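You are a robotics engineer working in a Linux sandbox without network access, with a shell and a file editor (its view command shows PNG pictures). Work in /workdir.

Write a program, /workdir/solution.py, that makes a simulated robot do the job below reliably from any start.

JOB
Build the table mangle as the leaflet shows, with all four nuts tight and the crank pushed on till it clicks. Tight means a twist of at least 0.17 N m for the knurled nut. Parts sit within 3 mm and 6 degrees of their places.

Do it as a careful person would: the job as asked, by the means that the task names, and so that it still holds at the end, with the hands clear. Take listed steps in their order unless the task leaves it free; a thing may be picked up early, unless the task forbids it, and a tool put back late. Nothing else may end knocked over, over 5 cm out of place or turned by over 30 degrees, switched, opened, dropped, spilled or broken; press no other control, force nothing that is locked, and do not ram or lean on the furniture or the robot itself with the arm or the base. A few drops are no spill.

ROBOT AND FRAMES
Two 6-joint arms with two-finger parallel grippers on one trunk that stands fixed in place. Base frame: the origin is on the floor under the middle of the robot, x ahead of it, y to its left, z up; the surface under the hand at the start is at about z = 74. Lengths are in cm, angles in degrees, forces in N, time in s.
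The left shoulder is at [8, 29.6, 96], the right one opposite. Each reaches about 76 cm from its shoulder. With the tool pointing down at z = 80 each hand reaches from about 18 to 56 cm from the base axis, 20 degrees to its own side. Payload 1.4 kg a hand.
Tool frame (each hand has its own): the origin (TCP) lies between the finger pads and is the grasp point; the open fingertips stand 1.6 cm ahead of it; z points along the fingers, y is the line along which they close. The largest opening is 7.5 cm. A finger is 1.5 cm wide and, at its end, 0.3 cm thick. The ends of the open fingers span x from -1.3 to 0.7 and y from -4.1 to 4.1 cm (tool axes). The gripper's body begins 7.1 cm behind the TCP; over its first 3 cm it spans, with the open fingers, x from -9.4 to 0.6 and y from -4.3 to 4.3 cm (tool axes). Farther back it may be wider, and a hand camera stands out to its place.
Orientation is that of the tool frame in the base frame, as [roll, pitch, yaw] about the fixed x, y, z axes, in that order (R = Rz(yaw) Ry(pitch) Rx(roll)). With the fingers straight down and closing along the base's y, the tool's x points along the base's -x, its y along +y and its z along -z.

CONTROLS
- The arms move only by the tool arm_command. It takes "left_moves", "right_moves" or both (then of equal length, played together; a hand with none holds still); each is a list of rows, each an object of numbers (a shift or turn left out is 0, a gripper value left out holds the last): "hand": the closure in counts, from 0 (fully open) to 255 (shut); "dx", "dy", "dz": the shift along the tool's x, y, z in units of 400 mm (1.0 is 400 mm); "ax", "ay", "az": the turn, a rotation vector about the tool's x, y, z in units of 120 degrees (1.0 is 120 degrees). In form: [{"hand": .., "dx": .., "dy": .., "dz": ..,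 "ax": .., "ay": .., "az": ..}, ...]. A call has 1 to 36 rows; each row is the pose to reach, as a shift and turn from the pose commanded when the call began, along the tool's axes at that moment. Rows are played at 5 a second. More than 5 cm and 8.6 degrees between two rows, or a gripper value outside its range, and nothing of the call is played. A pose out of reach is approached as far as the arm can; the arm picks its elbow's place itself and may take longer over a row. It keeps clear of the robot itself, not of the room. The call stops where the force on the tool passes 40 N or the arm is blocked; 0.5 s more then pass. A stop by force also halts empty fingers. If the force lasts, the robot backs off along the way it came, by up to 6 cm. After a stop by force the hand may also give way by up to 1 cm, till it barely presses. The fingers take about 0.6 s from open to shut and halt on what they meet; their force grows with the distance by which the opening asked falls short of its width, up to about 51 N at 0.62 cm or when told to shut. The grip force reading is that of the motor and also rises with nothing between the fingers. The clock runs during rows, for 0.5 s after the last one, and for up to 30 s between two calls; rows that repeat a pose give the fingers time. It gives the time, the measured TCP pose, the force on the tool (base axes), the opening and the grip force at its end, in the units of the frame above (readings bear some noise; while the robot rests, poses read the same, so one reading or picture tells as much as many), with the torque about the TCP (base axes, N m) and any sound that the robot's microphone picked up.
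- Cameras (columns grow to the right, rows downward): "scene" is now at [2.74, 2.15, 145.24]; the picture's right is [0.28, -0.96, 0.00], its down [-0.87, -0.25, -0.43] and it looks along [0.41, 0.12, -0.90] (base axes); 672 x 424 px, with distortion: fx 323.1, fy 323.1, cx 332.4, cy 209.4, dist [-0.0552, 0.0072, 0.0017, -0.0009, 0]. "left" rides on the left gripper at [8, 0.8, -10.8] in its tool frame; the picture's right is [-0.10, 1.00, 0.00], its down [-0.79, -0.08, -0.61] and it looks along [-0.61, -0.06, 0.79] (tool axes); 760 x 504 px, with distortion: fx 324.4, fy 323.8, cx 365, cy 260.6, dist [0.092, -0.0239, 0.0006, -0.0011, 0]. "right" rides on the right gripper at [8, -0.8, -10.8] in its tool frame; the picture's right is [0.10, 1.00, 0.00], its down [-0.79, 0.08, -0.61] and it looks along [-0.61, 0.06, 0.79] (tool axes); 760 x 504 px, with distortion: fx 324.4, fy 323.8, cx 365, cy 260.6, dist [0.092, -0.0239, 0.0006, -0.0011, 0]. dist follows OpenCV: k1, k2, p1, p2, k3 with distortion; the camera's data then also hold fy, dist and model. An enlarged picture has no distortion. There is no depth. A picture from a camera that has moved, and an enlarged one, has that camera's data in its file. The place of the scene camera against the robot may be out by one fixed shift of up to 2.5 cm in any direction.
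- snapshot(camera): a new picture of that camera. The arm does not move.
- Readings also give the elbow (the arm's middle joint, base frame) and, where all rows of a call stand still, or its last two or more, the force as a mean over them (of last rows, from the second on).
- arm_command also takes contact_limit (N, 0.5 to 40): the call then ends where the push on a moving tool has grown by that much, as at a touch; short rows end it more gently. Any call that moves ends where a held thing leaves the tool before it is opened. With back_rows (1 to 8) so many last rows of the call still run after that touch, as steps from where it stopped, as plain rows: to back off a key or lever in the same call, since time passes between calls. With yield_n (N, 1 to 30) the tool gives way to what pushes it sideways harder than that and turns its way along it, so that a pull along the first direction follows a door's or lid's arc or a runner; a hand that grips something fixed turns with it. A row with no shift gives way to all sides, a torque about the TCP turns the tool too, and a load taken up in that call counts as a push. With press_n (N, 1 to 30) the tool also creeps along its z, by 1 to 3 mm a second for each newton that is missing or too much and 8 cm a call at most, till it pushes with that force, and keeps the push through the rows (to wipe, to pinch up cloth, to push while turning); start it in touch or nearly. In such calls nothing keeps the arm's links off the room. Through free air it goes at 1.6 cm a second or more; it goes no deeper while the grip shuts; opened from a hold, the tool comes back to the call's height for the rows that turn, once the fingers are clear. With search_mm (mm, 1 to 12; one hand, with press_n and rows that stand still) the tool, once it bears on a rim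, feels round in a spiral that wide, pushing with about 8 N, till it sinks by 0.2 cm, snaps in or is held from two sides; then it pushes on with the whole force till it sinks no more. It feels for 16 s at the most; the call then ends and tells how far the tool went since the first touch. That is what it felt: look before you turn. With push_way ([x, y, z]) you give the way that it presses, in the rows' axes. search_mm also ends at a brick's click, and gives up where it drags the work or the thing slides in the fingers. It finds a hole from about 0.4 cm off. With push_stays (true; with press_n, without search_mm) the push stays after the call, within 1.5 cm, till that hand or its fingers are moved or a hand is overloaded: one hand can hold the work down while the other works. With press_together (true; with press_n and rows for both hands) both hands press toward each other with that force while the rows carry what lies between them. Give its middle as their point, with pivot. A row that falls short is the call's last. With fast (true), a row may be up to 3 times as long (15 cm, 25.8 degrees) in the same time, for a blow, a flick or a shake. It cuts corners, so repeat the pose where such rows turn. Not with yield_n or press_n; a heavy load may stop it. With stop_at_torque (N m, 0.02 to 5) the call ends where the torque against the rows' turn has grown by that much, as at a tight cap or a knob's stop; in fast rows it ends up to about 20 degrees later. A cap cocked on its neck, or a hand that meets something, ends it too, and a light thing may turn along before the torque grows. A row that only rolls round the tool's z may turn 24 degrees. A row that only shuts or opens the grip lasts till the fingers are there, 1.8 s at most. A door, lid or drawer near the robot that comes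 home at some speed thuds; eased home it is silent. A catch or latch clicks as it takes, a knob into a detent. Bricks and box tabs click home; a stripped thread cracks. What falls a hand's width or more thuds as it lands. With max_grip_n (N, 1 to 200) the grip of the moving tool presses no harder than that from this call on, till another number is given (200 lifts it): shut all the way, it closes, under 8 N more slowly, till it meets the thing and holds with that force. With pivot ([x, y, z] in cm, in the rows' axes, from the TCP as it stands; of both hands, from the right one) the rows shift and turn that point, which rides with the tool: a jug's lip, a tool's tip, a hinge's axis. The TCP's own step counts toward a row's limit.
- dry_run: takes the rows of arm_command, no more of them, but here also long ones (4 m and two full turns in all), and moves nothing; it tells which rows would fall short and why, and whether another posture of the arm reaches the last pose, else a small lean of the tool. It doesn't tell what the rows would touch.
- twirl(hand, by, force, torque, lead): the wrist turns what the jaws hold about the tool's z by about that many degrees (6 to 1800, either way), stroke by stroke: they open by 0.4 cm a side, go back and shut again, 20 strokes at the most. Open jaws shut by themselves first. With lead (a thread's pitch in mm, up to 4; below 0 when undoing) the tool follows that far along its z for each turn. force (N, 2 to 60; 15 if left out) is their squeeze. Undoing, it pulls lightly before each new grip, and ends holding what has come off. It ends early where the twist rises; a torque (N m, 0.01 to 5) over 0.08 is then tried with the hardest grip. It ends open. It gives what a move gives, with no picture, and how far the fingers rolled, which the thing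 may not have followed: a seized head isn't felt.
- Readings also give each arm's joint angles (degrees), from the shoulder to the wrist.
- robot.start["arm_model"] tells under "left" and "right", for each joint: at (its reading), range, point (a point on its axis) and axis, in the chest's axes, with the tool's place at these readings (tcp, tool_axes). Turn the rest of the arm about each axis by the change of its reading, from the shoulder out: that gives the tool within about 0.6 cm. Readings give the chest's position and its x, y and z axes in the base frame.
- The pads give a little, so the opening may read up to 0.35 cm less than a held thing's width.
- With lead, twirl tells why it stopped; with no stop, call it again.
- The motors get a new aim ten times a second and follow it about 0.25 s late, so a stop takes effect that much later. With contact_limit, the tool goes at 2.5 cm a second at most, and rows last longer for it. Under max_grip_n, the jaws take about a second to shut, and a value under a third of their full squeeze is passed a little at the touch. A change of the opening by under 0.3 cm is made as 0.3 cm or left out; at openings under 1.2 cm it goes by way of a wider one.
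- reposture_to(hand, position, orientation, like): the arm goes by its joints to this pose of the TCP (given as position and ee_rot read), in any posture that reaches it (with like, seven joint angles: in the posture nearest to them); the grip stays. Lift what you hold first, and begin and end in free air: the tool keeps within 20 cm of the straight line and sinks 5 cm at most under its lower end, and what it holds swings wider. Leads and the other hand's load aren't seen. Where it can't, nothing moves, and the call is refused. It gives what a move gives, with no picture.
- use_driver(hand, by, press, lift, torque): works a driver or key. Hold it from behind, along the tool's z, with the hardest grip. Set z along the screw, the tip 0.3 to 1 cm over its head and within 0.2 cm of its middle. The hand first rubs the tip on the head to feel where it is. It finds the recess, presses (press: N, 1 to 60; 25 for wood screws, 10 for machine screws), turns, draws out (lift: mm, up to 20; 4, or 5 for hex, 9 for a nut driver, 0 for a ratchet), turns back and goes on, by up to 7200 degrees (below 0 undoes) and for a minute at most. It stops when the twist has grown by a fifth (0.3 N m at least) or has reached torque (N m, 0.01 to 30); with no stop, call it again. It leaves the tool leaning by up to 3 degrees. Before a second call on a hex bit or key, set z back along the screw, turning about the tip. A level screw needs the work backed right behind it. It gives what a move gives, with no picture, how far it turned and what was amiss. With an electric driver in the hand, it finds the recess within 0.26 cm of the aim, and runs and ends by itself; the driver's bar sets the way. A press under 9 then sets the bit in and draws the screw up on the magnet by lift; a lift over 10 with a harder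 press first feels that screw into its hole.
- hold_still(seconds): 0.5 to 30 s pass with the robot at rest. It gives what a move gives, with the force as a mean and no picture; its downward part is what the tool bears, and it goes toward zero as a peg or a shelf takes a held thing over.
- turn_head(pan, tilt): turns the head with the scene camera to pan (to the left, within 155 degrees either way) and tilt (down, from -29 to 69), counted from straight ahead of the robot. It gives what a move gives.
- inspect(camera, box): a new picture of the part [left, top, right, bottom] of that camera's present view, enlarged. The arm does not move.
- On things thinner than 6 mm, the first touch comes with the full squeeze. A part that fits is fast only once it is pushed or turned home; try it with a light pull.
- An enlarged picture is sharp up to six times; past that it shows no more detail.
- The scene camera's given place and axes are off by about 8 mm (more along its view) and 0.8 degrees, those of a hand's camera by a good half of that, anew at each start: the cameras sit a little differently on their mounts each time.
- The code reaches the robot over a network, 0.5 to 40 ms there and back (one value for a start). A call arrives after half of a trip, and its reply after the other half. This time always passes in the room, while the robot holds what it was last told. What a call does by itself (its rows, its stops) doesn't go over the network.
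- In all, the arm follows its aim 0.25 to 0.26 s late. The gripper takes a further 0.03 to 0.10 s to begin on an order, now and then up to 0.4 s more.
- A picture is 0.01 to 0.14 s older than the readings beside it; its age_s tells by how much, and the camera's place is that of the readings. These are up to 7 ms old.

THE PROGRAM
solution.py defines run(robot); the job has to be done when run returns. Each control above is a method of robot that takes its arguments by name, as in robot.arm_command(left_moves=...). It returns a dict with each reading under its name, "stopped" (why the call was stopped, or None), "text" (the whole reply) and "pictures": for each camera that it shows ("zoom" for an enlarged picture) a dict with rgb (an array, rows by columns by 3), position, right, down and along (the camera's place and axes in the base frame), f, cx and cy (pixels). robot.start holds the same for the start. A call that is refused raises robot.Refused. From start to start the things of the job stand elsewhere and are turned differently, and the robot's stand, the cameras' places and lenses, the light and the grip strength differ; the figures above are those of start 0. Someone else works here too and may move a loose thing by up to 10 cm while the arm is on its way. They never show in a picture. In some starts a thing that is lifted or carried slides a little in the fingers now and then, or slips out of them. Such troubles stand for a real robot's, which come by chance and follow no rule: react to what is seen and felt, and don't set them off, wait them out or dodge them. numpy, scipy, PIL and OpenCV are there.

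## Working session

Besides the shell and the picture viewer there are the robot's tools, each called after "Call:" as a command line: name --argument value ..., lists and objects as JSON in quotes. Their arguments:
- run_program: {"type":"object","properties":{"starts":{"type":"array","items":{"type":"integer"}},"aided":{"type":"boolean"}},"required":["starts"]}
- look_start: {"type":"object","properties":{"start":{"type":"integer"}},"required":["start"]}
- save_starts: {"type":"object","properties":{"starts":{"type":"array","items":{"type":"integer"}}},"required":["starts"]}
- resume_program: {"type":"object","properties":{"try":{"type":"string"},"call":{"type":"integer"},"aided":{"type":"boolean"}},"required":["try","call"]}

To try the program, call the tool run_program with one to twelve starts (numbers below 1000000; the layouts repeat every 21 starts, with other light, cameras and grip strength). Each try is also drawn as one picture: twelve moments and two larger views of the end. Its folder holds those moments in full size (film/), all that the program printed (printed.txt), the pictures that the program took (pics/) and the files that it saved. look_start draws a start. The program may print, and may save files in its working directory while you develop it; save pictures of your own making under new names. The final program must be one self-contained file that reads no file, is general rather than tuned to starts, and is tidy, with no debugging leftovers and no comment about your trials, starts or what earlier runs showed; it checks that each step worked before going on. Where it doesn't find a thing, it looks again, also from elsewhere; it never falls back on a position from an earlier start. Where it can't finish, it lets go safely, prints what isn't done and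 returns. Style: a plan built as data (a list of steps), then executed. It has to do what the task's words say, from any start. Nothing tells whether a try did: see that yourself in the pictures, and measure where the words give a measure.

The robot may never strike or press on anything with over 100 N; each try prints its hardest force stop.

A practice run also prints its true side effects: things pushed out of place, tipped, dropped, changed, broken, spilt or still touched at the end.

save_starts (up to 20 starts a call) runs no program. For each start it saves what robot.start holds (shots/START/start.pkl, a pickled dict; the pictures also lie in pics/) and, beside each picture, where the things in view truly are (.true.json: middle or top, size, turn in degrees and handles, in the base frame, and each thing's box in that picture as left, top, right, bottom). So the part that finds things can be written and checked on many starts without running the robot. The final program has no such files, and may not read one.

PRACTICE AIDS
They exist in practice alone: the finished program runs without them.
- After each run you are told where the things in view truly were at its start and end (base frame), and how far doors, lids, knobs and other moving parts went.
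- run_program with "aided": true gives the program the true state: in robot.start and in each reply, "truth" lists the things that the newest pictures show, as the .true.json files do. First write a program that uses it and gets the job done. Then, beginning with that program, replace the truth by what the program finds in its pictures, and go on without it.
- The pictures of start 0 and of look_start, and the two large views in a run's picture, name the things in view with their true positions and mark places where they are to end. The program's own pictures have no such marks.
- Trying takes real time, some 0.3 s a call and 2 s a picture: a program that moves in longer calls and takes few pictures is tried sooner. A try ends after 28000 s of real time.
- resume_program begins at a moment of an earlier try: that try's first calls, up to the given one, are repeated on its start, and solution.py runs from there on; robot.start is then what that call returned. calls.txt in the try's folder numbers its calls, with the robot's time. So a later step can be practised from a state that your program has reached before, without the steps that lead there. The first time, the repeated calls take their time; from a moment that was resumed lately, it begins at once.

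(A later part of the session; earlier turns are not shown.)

```bash
cd /workdir/dev; cat move.py
```

```text
from shop import *
from functools import lru_cache, reduce

# ---------------------------------------------------------------- moving things over the table

GYRATION, FRAME_FRICTION, RUN_UP, DETOUR, PRESS_DEPTH, PRESS_FORCE = 13., 21., 6., 45, 0.45, 6.
FINGERTIP = np.array([0.25, 0, 1.47])
STRIDES = 2 * np.exp(1j * np.radians(np.arange(0, 360, 15)))
LANE, BERTH = Shape([box(-16.5, 16.5, -10.5, 10.5, 0, 8)]), Shape([box(-9, 9, -6.2, 6.2, 0, 8)])
FOOTPRINT = np.vstack([line_of(a, b, 1.6)[1:] for loop in [rounded(14.95, 7.43, 2)[::3]] for a, b in zip(loop, np.roll(loop, 1, 0))] +
                      [[(x, y) for x in (-13.3, -11.7, 11.7, 13.3) for y in (-9.4, 9.4)]]) @ (1, 1j)
HOLDS = np.array([x + 1j * y for x in (CHEEK, -CHEEK) for y in (2.4, -2.4, BOARD_PEG, -BOARD_PEG)])
HOLD_OF_GRIP = np.abs((FRAME.grips[:, :2, 3] @ (1, 1j))[:, None] - HOLDS).argmin(1)
BIT_OF_GRIP = [np.sum(HOLD_OF_GRIP[:g] == hold) for g, hold in enumerate(HOLD_OF_GRIP)]
BACK_OF_HAND = np.array([[-7.5, 0, -9.5], [7.5, 0, -11.8], [-4.4, 0, -14], [-4.4, 0, -21]])
CROSS = [(0, 0), (1, 0), (-1, 0), (0, 1), (0, -1)]
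PLAYS = {RAIL: (0.06, 0.06, 0.04), BOARD: (0.06, 0.06, 0.04), DRIVE_ROLLER: (0.4, 0.06, 0.06), TOP_ROLLER: (0.4, 0.06, 0.06)}
MOVABLE = {RAIL: 1.5, PAN: 2.5, BOARD: 3., CRANK: 4., WOOD: 1., BRASS: 1., SPRING: 1., NUT: 1.}


def dragged(middle, facing, hold, step):
    """The frame after a short drag by one of its points. Places and directions on the table are complex numbers."""
    lever = facing * hold
    turn = np.exp(1j * (step * lever.conj()).imag / (GYRATION ** 2 + np.abs(lever) ** 2))
    return middle + step + lever * (1 - turn), facing * turn


def drag_force(lever, step):
    """The force that makes the frame follow such a drag, as a share of its friction."""
    spin_rate = (step * lever.conj()).imag / (GYRATION ** 2 + np.abs(lever) ** 2)
    slide = step - 1j * spin_rate * lever
    return slide / np.hypot(np.abs(slide), GYRATION * spin_rate)


def plane_points(spots):
    return np.stack([spots.real, spots.imag], -1)


def frame_pose(middle, facing):
    return on_table([middle.real, middle.imag, np.angle(facing, deg=True)])


def discomfort(middle, facing):
    """How badly a place of the frame suits the work of the left arm on it."""
    out = middle - foot('left')[:2] @ (1, 1j)
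    studs = np.abs(out[..., None] + facing[..., None] * HOLDS[[0, 1, 4, 5]])
    skew = np.abs((facing * out.conj()).real) / np.abs(out)
    return ((np.maximum(0, studs - 40) / 6) ** 2 + (np.maximum(0, 26 - studs) / 3) ** 2).sum(-1) + (np.maximum(0, np.abs(out) - 37) / 3) ** 2 + (skew / 0.45) ** 2


def suits_crank(middle, facing):
    """Whether the crank's end of the frame points where the left arm can work on it."""
    angle = np.angle(facing / (middle - foot('left')[:2] @ (1, 1j)), deg=True)
    return (np.abs(angle + 100) < 20) | (np.abs(angle - 130) < 25)


@lru_cache(None)
def frame_grip_table(side):
    """For each hold, distance and heading of the frame, the grips that an arm can take, as bits."""
    distance, angle = np.meshgrid(np.arange(90.), np.radians(np.arange(0, 360, 5)), indexing='ij')
    F = np.tile(np.eye(4), distance.shape + (1, 1))
    F[..., :3, :3], F[..., 0, 3], F[..., 1:3, 3] = spin(2, angle), foot(side)[0] + distance, (foot(side)[1], TABLE)
    table = np.zeros((len(HOLDS),) + distance.shape, np.int64)
    for g, hold in enumerate(HOLD_OF_GRIP):
        table[hold] |= (solve_joints(side, F @ FRAME.grips[g])[1] > 9) << BIT_OF_GRIP[g]
    return table


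def frame_grips_at(middle, facing, hold):
    """The grips, as bits, that the arms can take on a hold of the frame."""
    bits = 0
    for side in SIDES:
        out = middle - foot(side)[:2] @ (1, 1j)
        angle = np.round(np.angle(facing / out, deg=True) / 5).astype(int) % 72
        bits = bits << 30 | frame_grip_table(side)[hold, np.minimum(89, np.round(np.abs(out)).astype(int)), angle]
    return bits


def roomy_grips(relief, middle, facing):
    """The grips, as bits, with which a hand keeps clear of a relief. The second axis of the places counts the holds."""
    bits = np.zeros(middle.shape, np.int64)
    for hold, bit, points in zip(HOLD_OF_GRIP, BIT_OF_GRIP, apply(FRAME.grips, BACK_OF_HAND)):
        spots = middle[:, hold, :, None] + facing[:, hold, :, None] * (points[:, :2] @ (1, 1j))
        bits[:, hold] |= (relief.under(plane_points(spots), 3.) < TABLE + points[:, 2] - 2.5).all(-1) << bit
    return bits << 30 | bits


def fingertip_poses(points, directions, rng):
    """Tool poses with the shut fingertips at some points and along some directions, rolled at random."""
    z = unit(directions)
    x = unit(np.cross(z, rng.normal(size=z.shape)))
    T = np.tile(np.eye(4), (len(z), 1, 1))
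    T[:, :3, :3] = np.stack([x, np.cross(z, x), z], -1)
    T[:, :3, 3] = points - T[:, :3, :3] @ FINGERTIP
    return T


class Drag:
    """A straight pull on a hold of the frame, with the places that the frame passes."""

    def __init__(self, middle, facing, hold, way, count):
        self.hold, self.way, self.step, self.places = hold, way, STRIDES[way], [(middle, facing)]
        for _ in range(count):
            self.places.append(dragged(*self.places[-1], HOLDS[hold], self.step))
        self.poses = np.array([frame_pose(*place) for place in self.places])


class Mover(Shop):
    """Drags the frame, and whatever else is out of reach, to where the hands can work."""

    friction = FRAME_FRICTION

    def side_view(self, *things):
        """Pictures (one or none) of the frame and some things from the scene camera, its pose fitted to the frame."""
        frame = self.frame
        view = self.scene_view(np.vstack([apply(t.T, t.shape.corners) for t in (frame, *things)]), 1.5, 0.)
        score, known = 0., self.frame_in_scene
        if np.less(gap(known, frame.T), (1.5, 3)).all():
            score, T, _ = best_fit([view], frame.shape, [known], stiffness(0.5, 0.6), 0.1, self.cover(frame), fine=0.05)
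        if score < 0.45:
            starts = [on_table(level(frame.T)) @ shift(a, b) for a in (-0.7, 0, 0.7) for b in (-0.7, 0, 0.7)]
            score, T, _ = best_fit([view], frame.shape, starts, stiffness(0.8, 1.), 0.3, self.cover(frame), 3, 0.05)
        trace('side', score, untwist(inv(frame.T) @ T) * UNITS)  #DEV
        if score < 0.3:
            return []
        self.frame_in_scene, view.T = T, frame.T @ inv(T) @ view.T
        return [view]

    def see_frame(self, views, spread, side=(), arm=None, without=None):
        """Brings the frame's pose up to date as a hand's camera sees it. Returns how well the pictures bear it out.

        The large parts on the frame count as well, and so do the arm's fingers and their load, which a side view shows."""
        frame, bundle, centre = self.frame, Bundle(), shift(*self.frame.shape.centre)
        hold = stiffness((spread, spread, 0.1 + spread / 3), (0.2 + spread, 0.2 + spread, 0.2 + 2 * spread), centre)
        anchor = shift(*frame.centre[:2], TABLE) @ turn_z(level(frame.T)[2]) if spread > 0.2 else frame.T
        body = bundle.add(0, anchor, hold, frame.shape, self.cover(frame))
        bundle.places[body] = frame.T
        for thing in self.things:
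            if thing.place is not None and thing.kind in PLAYS and thing is not without:
                bundle.add(body, thing.place, stiffness(PLAYS[thing.kind], 0.25), thing.shape, self.cover(thing))
        for view in views:
            bundle.carry(view, 0)
        for view in side:
            bundle.carry(view, bundle.add(body, np.eye(4), stiffness(0.15, 0.3, centre)))
        if arm:
            things = [(t.shape, t.T, 0.05) for t in self.things if t in self.assembly or t is arm.held]
            fingers_body = bundle.add(0, views[0].tool, stiffness(0.08, 0.3), hand(arm.opening)[0], things, side)
            if arm.held:
                slide = 0.06 if arm.held.kind is SPRING else 0.25
                held = bundle.add(fingers_body, between_pads(arm.in_hand, arm.grip), self.hold_of(arm, slide, 20 * slide), arm.held.shape, self.cover(arm.held))
                bundle.places[held] = arm.in_hand
        bundle.watch(160)
        first, sights, fits = bundle.places, bundle.sights, []
        for reach in (spread, 3 * spread):
            bundle.sights = sights
            for start in [anchor @ shift(a * reach, b * reach) for a, b in CROSS] if reach > 0.2 else [frame.T]:
                bundle.arrange(first[:body] + [start] + first[body + 1:])
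                bundle.fit(np.geomspace(max(0.2, 1.5 * reach), 0.12, 3))
                fits.append((bundle.merit(0.04), bundle.places))
            bundle.arrange(max(fits, key=lambda f: f[0])[1])
            bundle.watch(500)
            bundle.fit((0.1, 0.07))
            T, of_frame = bundle.pose(body), [body in (k, tie[0]) for k, tie in enumerate(bundle.ties)]
            score = bundle.share(0.04, [s for s in bundle.sights if of_frame[s[0]] == (s[2] in views)])
            if score > 0.45:
                break
        trace('frame', score, untwist(inv(frame.T) @ T) * UNITS, 'merits', np.array([f[0] for f in fits]), view=views[0], items=[(s[1], bundle.pose(s[0])) for s in bundle.sights if s[2] is views[0]])  #DEV
        for view in side: trace('sided', view=view, items=[(s[1], bundle.pose(s[0])) for s in bundle.sights if s[2] is view])  #DEV
        if score > 0.25:
            self.set_frame(T)
            if arm and arm.held:
                arm.held.T = bundle.pose(held)
                arm.in_hand = inv(views[0].tool) @ arm.held.T
        return score

    def chart(self, things, margin):
        """For each cell of the table, as bits, which of some things lie within a margin; the last bit is for all else."""
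        cells = np.stack(np.meshgrid(*map(np.arange, CELLS), indexing='ij'), -1) * CELL + CORNER
        fixed = [(t.shape, t.T) for t in self.things if t not in things + self.assembly]
        chart = ((Relief(fixed).under(cells, margin) > TABLE + 0.1) | (inset(self.outline, cells) < margin - 1)) << len(things)
        for bit, thing in enumerate(things):
            heights = np.zeros(CELLS, np.float32)
            stamp(heights, thing.shape, thing.T)
            chart |= (cv2.dilate(heights, disc(margin / CELL)) > 0) << bit
        return chart

    def frame_ways(self, banned, fixed, thrift):
        """The best series of drags for the frame, and the things that lie in its way.

        Some first drags are banned, some things are fixed, and a gain of less than thrift is not worth a drag."""
        things = [t for t in self.of_kind(*MOVABLE) if t not in fixed + self.assembly]
        prices, hard, soft = [MOVABLE[t.kind] for t in things], self.chart(things, 0.3), self.chart(things, 1.4)
        rollers = [t for t in self.of_kind(*ROLLERS) if t.place is None]
        berths = Relief([(BERTH, on_table(level(t.T))) for t in rollers]).heights > TABLE + 1
        tall = Relief([(t.shape, t.T) for t in self.of_kind(LEAFLET)])

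        def met(chart, middle, facing):
            return reduce(np.bitwise_or, (chart[cell_of(plane_points(middle + facing * point))] for point in FOOTPRINT))

        def price(bits):
            return sum(p * (bits >> bit & 1) for bit, p in enumerate(prices))

        def drawback(middle, facing):
            return discomfort(middle, facing) + (6 * met(berths, middle, facing) if rollers else 20 * ~suits_crank(middle, facing))

        middle, facing = (self.frame.T[:2, [3, 0]].T @ (1, 1j))[:, None]
        hold = np.arange(len(HOLDS))[:, None]
        best, close = (drawback(middle, facing)[0] - thrift, [], 0), met(soft, middle, facing) & ~(1 << len(things))
        costs, struck, ways = np.zeros(1), np.zeros(1, int), [[]]
        for depth in range(6):
            m, f, cost, bits = (a[:, None, None] + np.zeros((len(HOLDS), len(STRIDES)), a.dtype) for a in (middle, facing, costs, struck))
            grips, layers = frame_grips_at(m, f, hold) & roomy_grips(tall, m, f), []
            cost += np.where(np.abs(HOLDS.imag) > 5, 0.5, 0.6 if rollers else np.inf)[:, None]
            for k in banned * (depth == 0):
                cost[0][k] = np.inf
            for _ in range(11):
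                m, f = dragged(m, f, HOLDS[hold], STRIDES)
                grips = grips & frame_grips_at(m, f, hold) & roomy_grips(tall, m, f)
                effort = 0.15 * np.maximum(0, -(STRIDES / (f * HOLDS[hold].real)).real * CHEEK / 2)
                effort += np.maximum(0, np.abs(drag_force(f * HOLDS[hold], STRIDES)) - 0.8) * (0.3 if rollers else 1.5)
                live = np.nonzero((grips > 0) & np.isfinite(cost))
                touched, near = met(hard, m[live], f[live]), met(soft, m[live], f[live])
                bits, cost, before = bits.copy(), np.full(cost.shape, np.inf), cost[live]
                bits[live] |= touched | near & ~close
                cost[live] = np.where(touched >> len(things), np.inf, before + 0.04 + effort[live] + 0.6 * (near >> len(things)) + 0.2 * (near & close > 0))
                layers.append((m, f, cost, bits))
            m, f, cost, bits = map(np.array, zip(*layers))
            live = np.nonzero(np.isfinite(cost))
            m, f, cost, bits = m[live], f[live], cost[live], bits[live]
            total = cost + price(bits) + drawback(m, f)
            cells = np.c_[m.real / 3, m.imag / 3, np.angle(f) * 6].round()[np.argsort(total)]
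            chosen = np.argsort(total)[np.sort(np.unique(cells, axis=0, return_index=True)[1])[:300]]
            if not len(chosen):
                break
            ways = [ways[b] + [(middle[b], facing[b], h, d, n + 1)] for n, b, h, d in np.transpose(live)[chosen]]
            middle, facing, costs, struck = m[chosen], f[chosen], cost[chosen], bits[chosen]
            best = min(best, (total[chosen[0]], ways[0], struck[0]), key=lambda b: b[0])
        trace('ways', best[0], len(best[1]))  #DEV
        return [Drag(*drag) for drag in best[1]], [t for bit, t in enumerate(things) if best[2] >> bit & 1]

    def grip_for(self, drag):
        """The arm and the number of the grip that suit a drag best, or None."""
        options, around, loaded, whole = [], self.relief(*self.assembly), self.relief(self.frame), self.relief()
        for arm in self.arms:
            for g in np.nonzero(HOLD_OF_GRIP == drag.hold)[0]:
                tools, opening = drag.poses @ FRAME.grips[g], FRAME.widths[g] + FRAME.spare
                q, room = arm.joints(np.concatenate([tools[[0, -1]] @ shift(z=-RUN_UP), tools]))
                if room.min() > 3 and not arm.shuns(tools[0]) and arm.free(q[0], whole, opening, shy=False):
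                    if arm.free(q, around, opening, 0.4, shy=False).all() and arm.free(q[2], loaded, opening, shy=False):
                        options.append((FRAME.costs[g] + 0.3 * max(0, 15 - room.min()), arm, g))
        return min(options, key=lambda o: o[0])[1:] if options else None

    def drag_frame(self, drag, arm, g):
        """Grips the frame and pulls it along. Returns whether it has followed."""
        frame, grip, width = self.frame, FRAME.grips[g], FRAME.widths[g]
        arm.shunned.append(frame.T @ grip)
        self.go(arm, frame.T @ grip @ shift(z=-RUN_UP), width + FRAME.spare)
        self.follow_frame(arm, 0.8)
        arm.reach(frame.T @ grip @ shift(z=-3))
        self.follow_frame(arm, 0.2)
        arrived = arm.feel(frame.T @ grip)
        if arrived:
            arm.close()
        trace('frame grip', arm.side, g, arm['width'], untwist(inv(frame.T @ grip) @ arm.T) * UNITS, np.array(arm['wrist_force']))  #DEV
        if arrived and abs(arm['width'] + 0.1 - width) < 0.5:
            arm.shunned.pop()
            start, held, lift = frame.T @ inv(drag.poses[0]), inv(frame.T) @ arm.T, 3.
            for middle, facing in drag.places + drag.places[-1:]:
                T, force = start @ frame_pose(middle, facing), self.friction * drag_force(facing * HOLDS[drag.hold], drag.step)
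                stopped = arm.push(T @ held, np.array([force.real, force.imag, lift]))
                lift = np.clip(lift + 0.4 * (arm['wrist_force'][2] + 2), 0, 10)
                trace('drag', force.real, force.imag, np.array(arm['wrist_force']), np.array(arm['torque']), arm['width'], (arm.T - T @ held)[:3, 3], rvec(arm.T @ inv(T @ held)) * 57.3, *frame_truth(self, T))  #DEV
                lag = ((T @ held - arm.T)[:2, 3] @ (1, 1j) / drag.step).real * abs(drag.step)
                self.friction = np.clip(self.friction + 1.5 * lag, 14, 33)
                if stopped or gap(arm.T, T @ held)[0] > 3 or arm['width'] < width - 0.7:
                    break
            for _ in range(2):
                arm.push(arm.T, 0 * UP)
            self.set_frame(on_table(level(arm.T @ inv(held))))
        else:
            arm.commanded = arm.measured
        arm.open(width + FRAME.spare)
        arm.withdraw(arm.aim @ shift(z=-RUN_UP))
        arm.settle()
        self.follow_frame(arm, 1.5)
        trace('dragged', level(frame.T) - level(drag.poses[-1]), *frame_truth(self, frame.T))  #DEV
        return gap(frame.T @ grip, drag.poses[-1] @ grip)[0] < 0.6 * gap(*drag.poses[[0, -1]] @ grip)[0]

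    def follow_frame(self, arm, spread):
        if self.see_frame([arm.look()], spread) < 0.3:
            raise Astray('the frame is not where it was')
        self.set_frame(on_table(level(self.frame.T)) if spread > 1 else self.frame.T)

    def detours(self, thing):
        """For the shifts of a thing on a grid of centimetres, the length of the way on to where it lies free and handy."""
        slides = table_grid(1., (-DETOUR, -DETOUR), (DETOUR + 1, DETOUR + 1)) - (0, 0, TABLE)
        moved = slides[:, :, None] + apply(thing.T, thing.kind.skin[::1 + len(thing.kind.skin) // 100])
        passable, roomy = ((self.relief(thing, trunk=trunk).under(moved, margin) < moved[..., 2] + 0.3).all(-1)
                           for trunk, margin in ((False, 0.4), (True, 2.5)))
        distance = np.min([np.linalg.norm((slides + thing.centre - foot(side))[..., :2], axis=-1) for side in SIDES], 0)
        lengths = np.where(roomy & (inset(self.outline, moved).min(-1) > 2), 6 * np.maximum(0, np.abs(distance - 37) - 5), 300.)
        for _ in range(2 * DETOUR):
            lengths = np.where(passable, np.minimum(lengths, cv2.erode(lengths, disc(1)) + 1), 300.)
        return lengths

    def nudge_ways(self, thing):
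        """Free straight slides of a thing, those first after which it is best to be gripped."""
        around, points, ways = self.relief(thing), apply(thing.T, thing.kind.skin), []
        detours, others = self.detours(thing), self.relief(thing, trunk=False)
        for direction in section(circle(1, n=24), 2, 0):
            for length in range(1, 15):
                moved = points + length * direction
                if (others.under(moved, min(1.2, 0.2 * length)) > moved[:, 2] + 0.3).any() or inset(self.outline, moved).min() < min(0, length - 6):
                    break
                if length in (4, 8, 14):
                    cost = self.taking_cost(thing, shift(*length * direction) @ thing.T, around)
                    detour = detours[tuple(np.round(DETOUR + length * direction[:2]).astype(int))]
                    ways.append((cost + min(detour, 20) / 4 if np.isfinite(cost) else 14 + detour / 4, length * direction))
        return [way for _, way in sorted(ways, key=lambda w: w[0])]

    def hook_for(self, thing, slide, n=40000):
        """The cost, the arm and the tool's pose with which the shut fingertips best slide a thing some way.

        They get behind it, or else they press on it."""
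        u, options, direction = self.rng.uniform, [], unit(slide)
        alone, around = Relief([(thing.shape, thing.T)], False), self.relief(thing)
        across, rim, ends = np.cross(UP, direction), apply(thing.T, thing.kind.skin), hand(0)[1][hand(0)[1][:, 2] > -3]

        def overlap(points):
            return (alone.under(points, 0.1) - points[..., 2]).clip(0)

        tips = rim[self.rng.integers(len(rim), size=n)] - direction * u(0, 4.5, (n, 1))
        tips[:, 2] = around.under(tips, 0.6) + u(0.35, 1.4, n)
        for arm in self.arms:
            lean = np.radians(u(0, 68, n))
            swing = np.radians(heading(thing.centre - foot(arm.side))) + u(-1, 1, n) * np.interp(lean, (0.4, 0.9), (np.pi, 0.4))
            T = fingertip_poses(tips, np.c_[np.sin(lean) * np.cos(swing), np.sin(lean) * np.sin(swing), -np.cos(lean)], self.rng)
            T = T[arm.joints(T)[1] > 2][:3000]
            depth = overlap(apply(T, ends)).max(1, initial=0)
            T[:, 2, 3] += (depth - PRESS_DEPTH).clip(0)
            q, room = arm.joints(np.array([raised(T, 0.3 + PRESS_DEPTH), raised(T, 3), *(shift(*slide * share) @ T for share in (0, 0.5, 1.2))]))
            ok = np.nonzero(room.min(0) > 1.8)[0]
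            ok = ok[arm.free(q[0, ok], self.relief(), 0, 0.1, shy=False)]
            ok = ok[arm.free(q[2:, ok], around, 0, 0.1, shy=False).all(0)]
            T, pressing, points = T[ok], depth[ok] > 0, apply(T[ok], ends)
            stray = np.where(pressing, 0.35, 0.6)[:, None, None]
            bites = np.array([overlap(points + (5 * stray - 1) * direction + side * stray * across) for side in (-1, 1)])
            offset = np.abs(((points - rim.mean(0)) @ across * bites).sum((0, 2))) / (bites.sum((0, 2)) + 1e-9)
            cost = (5 * offset / thing.shape.radius + 0.5 / (bites.max(2).min(0) + 1e-9) + 2 * (1 + T[:, 2, 2]) + pressing +
                    0.1 * np.maximum(0, 10 - room[:, ok].min(0)) + 2 * arm.shuns(T))
            options += [(c, arm, U, p) for c, U, p in zip(cost, T, pressing) if c < 9]
        return min(options, key=lambda o: o[0], default=(np.inf, None, None, False))

    def nudge(self, thing):
        """Slides a thing that cannot be gripped to a better place with the shut fingertips."""
        options = []
        for rank, slide in enumerate(self.nudge_ways(thing)):
            cost, arm, T, pressing = self.hook_for(thing, slide)
            options += [(cost + 0.2 * rank, arm, T, pressing, slide)] if arm else []
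            if len(options) == 5:
                break
        if not options:
            return self.make_room(thing)
        cost, arm, T, pressing, slide = min(options, key=lambda o: o[0])
        trace('nudge', thing.kind.name, cost, arm.side, slide, T[:3, 3] - thing.centre, T[:3, 2], pressing)  #DEV
        hook = inv(thing.T) @ T
        arm.shunned.append(T)
        self.go(arm, raised(T, 3), 0.)
        self.confirm(arm, thing)
        T = pose(T, apply(thing.T, hook[:3, 3]))
        T = next(U for U in (shift(*unit(slide) * k) @ T for k in np.arange(0, 3, 0.1)) if arm.joints(raised(U, 2))[1] > 1)
        arm.sag = np.zeros(6)
        arm.reach(raised(T, 1.5))
        if arm.feel(T) and not pressing:
            arm.feel(shift(*slide * 1.15) @ raised(T, 0.1 - min(0.7, apply(T, FINGERTIP)[2] - self.ground(T[:3, 3])[2] - 0.35)), limit=25.)
        elif pressing:
            any(arm.push(shift(*slide * share) @ T, -PRESS_FORCE * UP) for share in np.linspace(0, 1.15, 4))
        trace('nudged', (arm.T - T)[:3, 3], np.array(arm['wrist_force']))  #DEV
        thing.T, arm.commanded = shift(*(arm.T - T)[:2, 3] * 0.85) @ thing.T, arm.measured
        arm.withdraw(raised(arm.T, 5))
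        self.lose(thing, arm)

    def make_room(self, thing):
        """Sets aside a loose thing that keeps the hands from another. If there is none, the other is looked for afresh."""
        for other in self.of_kind(*MOVABLE):
            if other is not thing and other.place is None and np.linalg.norm(other.centre - thing.centre) < 25:
                if np.isfinite(self.taking_cost(thing, thing.T, self.relief(thing, other)) + self.taking_cost(other, other.T, self.relief(other))):
                    return self.clear_away(other, [(BERTH, on_table(level(thing.T)) @ turn) for turn in (STRAIGHT, ACROSS)])
        self.lose(thing)
        raise NoGrip(f'the {thing.kind.name} is out of reach')

    def taking_cost(self, thing, T, relief):
        """What the best grip on a thing would cost if it lay at some pose."""
        station = Station(thing.kind, T, self.arms, relief)
        for k in range(len(self.arms)):
            station.check(k)
        return station.taking().min()

    def fetch(self, things, goals):
        """Like bring, but a thing that no hand can take is nudged."""
        try:
            return self.bring(things, goals)
        except NoGrip:
            stuck = [t for t in things if t in self.things and not np.isfinite(self.taking_cost(t, t.T, self.relief(t)))]
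            if stuck:
                self.nudge(stuck[self.rng.integers(len(stuck))])
            raise

    def clear_away(self, thing, keep_off):
        """Sets a thing down somewhere off some shapes."""
        relief = self.relief(thing)
        stops = [Station(thing.kind, T, self.arms, relief, cost=c) for c, T in self.free_poses(thing, keep_off)]
        if not stops:
            raise NoGrip(f'there is no room to set the {thing.kind.name} aside')
        arm, _, T = self.fetch([thing], stops)
        self.put(arm, T)

    def place_frame(self):
        """Clears the way and drags the frame till it stands where the arms can work on it."""
        banned, fixed, count, thrift = [], [], len(self.things), 0.3
        for _ in range(40):
            if len(self.things) < count:
                self.take_stock(PARTS)
            count = len(self.things)
            drags, things = self.frame_ways(banned, fixed, thrift)
            trace('way', [(int(d.hold), int(np.angle(d.step, deg=True)), 2 * len(d.poses) - 2) for d in drags], [t.kind.name for t in things])  #DEV
            if not drags:
                return
            drag, choice = drags[0], self.grip_for(drags[0])
            if things:
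                thing = min(things, key=lambda t: t.shape.radius)
                try:
                    self.clear_away(thing, [(LANE, T) for drag in drags for T in drag.poses[::-2]])
                except NoGrip:
                    fixed.append(thing)
            elif choice and self.drag_frame(drag, *choice):
                banned, thrift = [], thrift + 0.15
            else:
                thrift += 0.5 * bool(choice)
                banned.append((drag.hold, drag.way if sum(hold == drag.hold for hold, _ in banned) < 2 else slice(None)))
```

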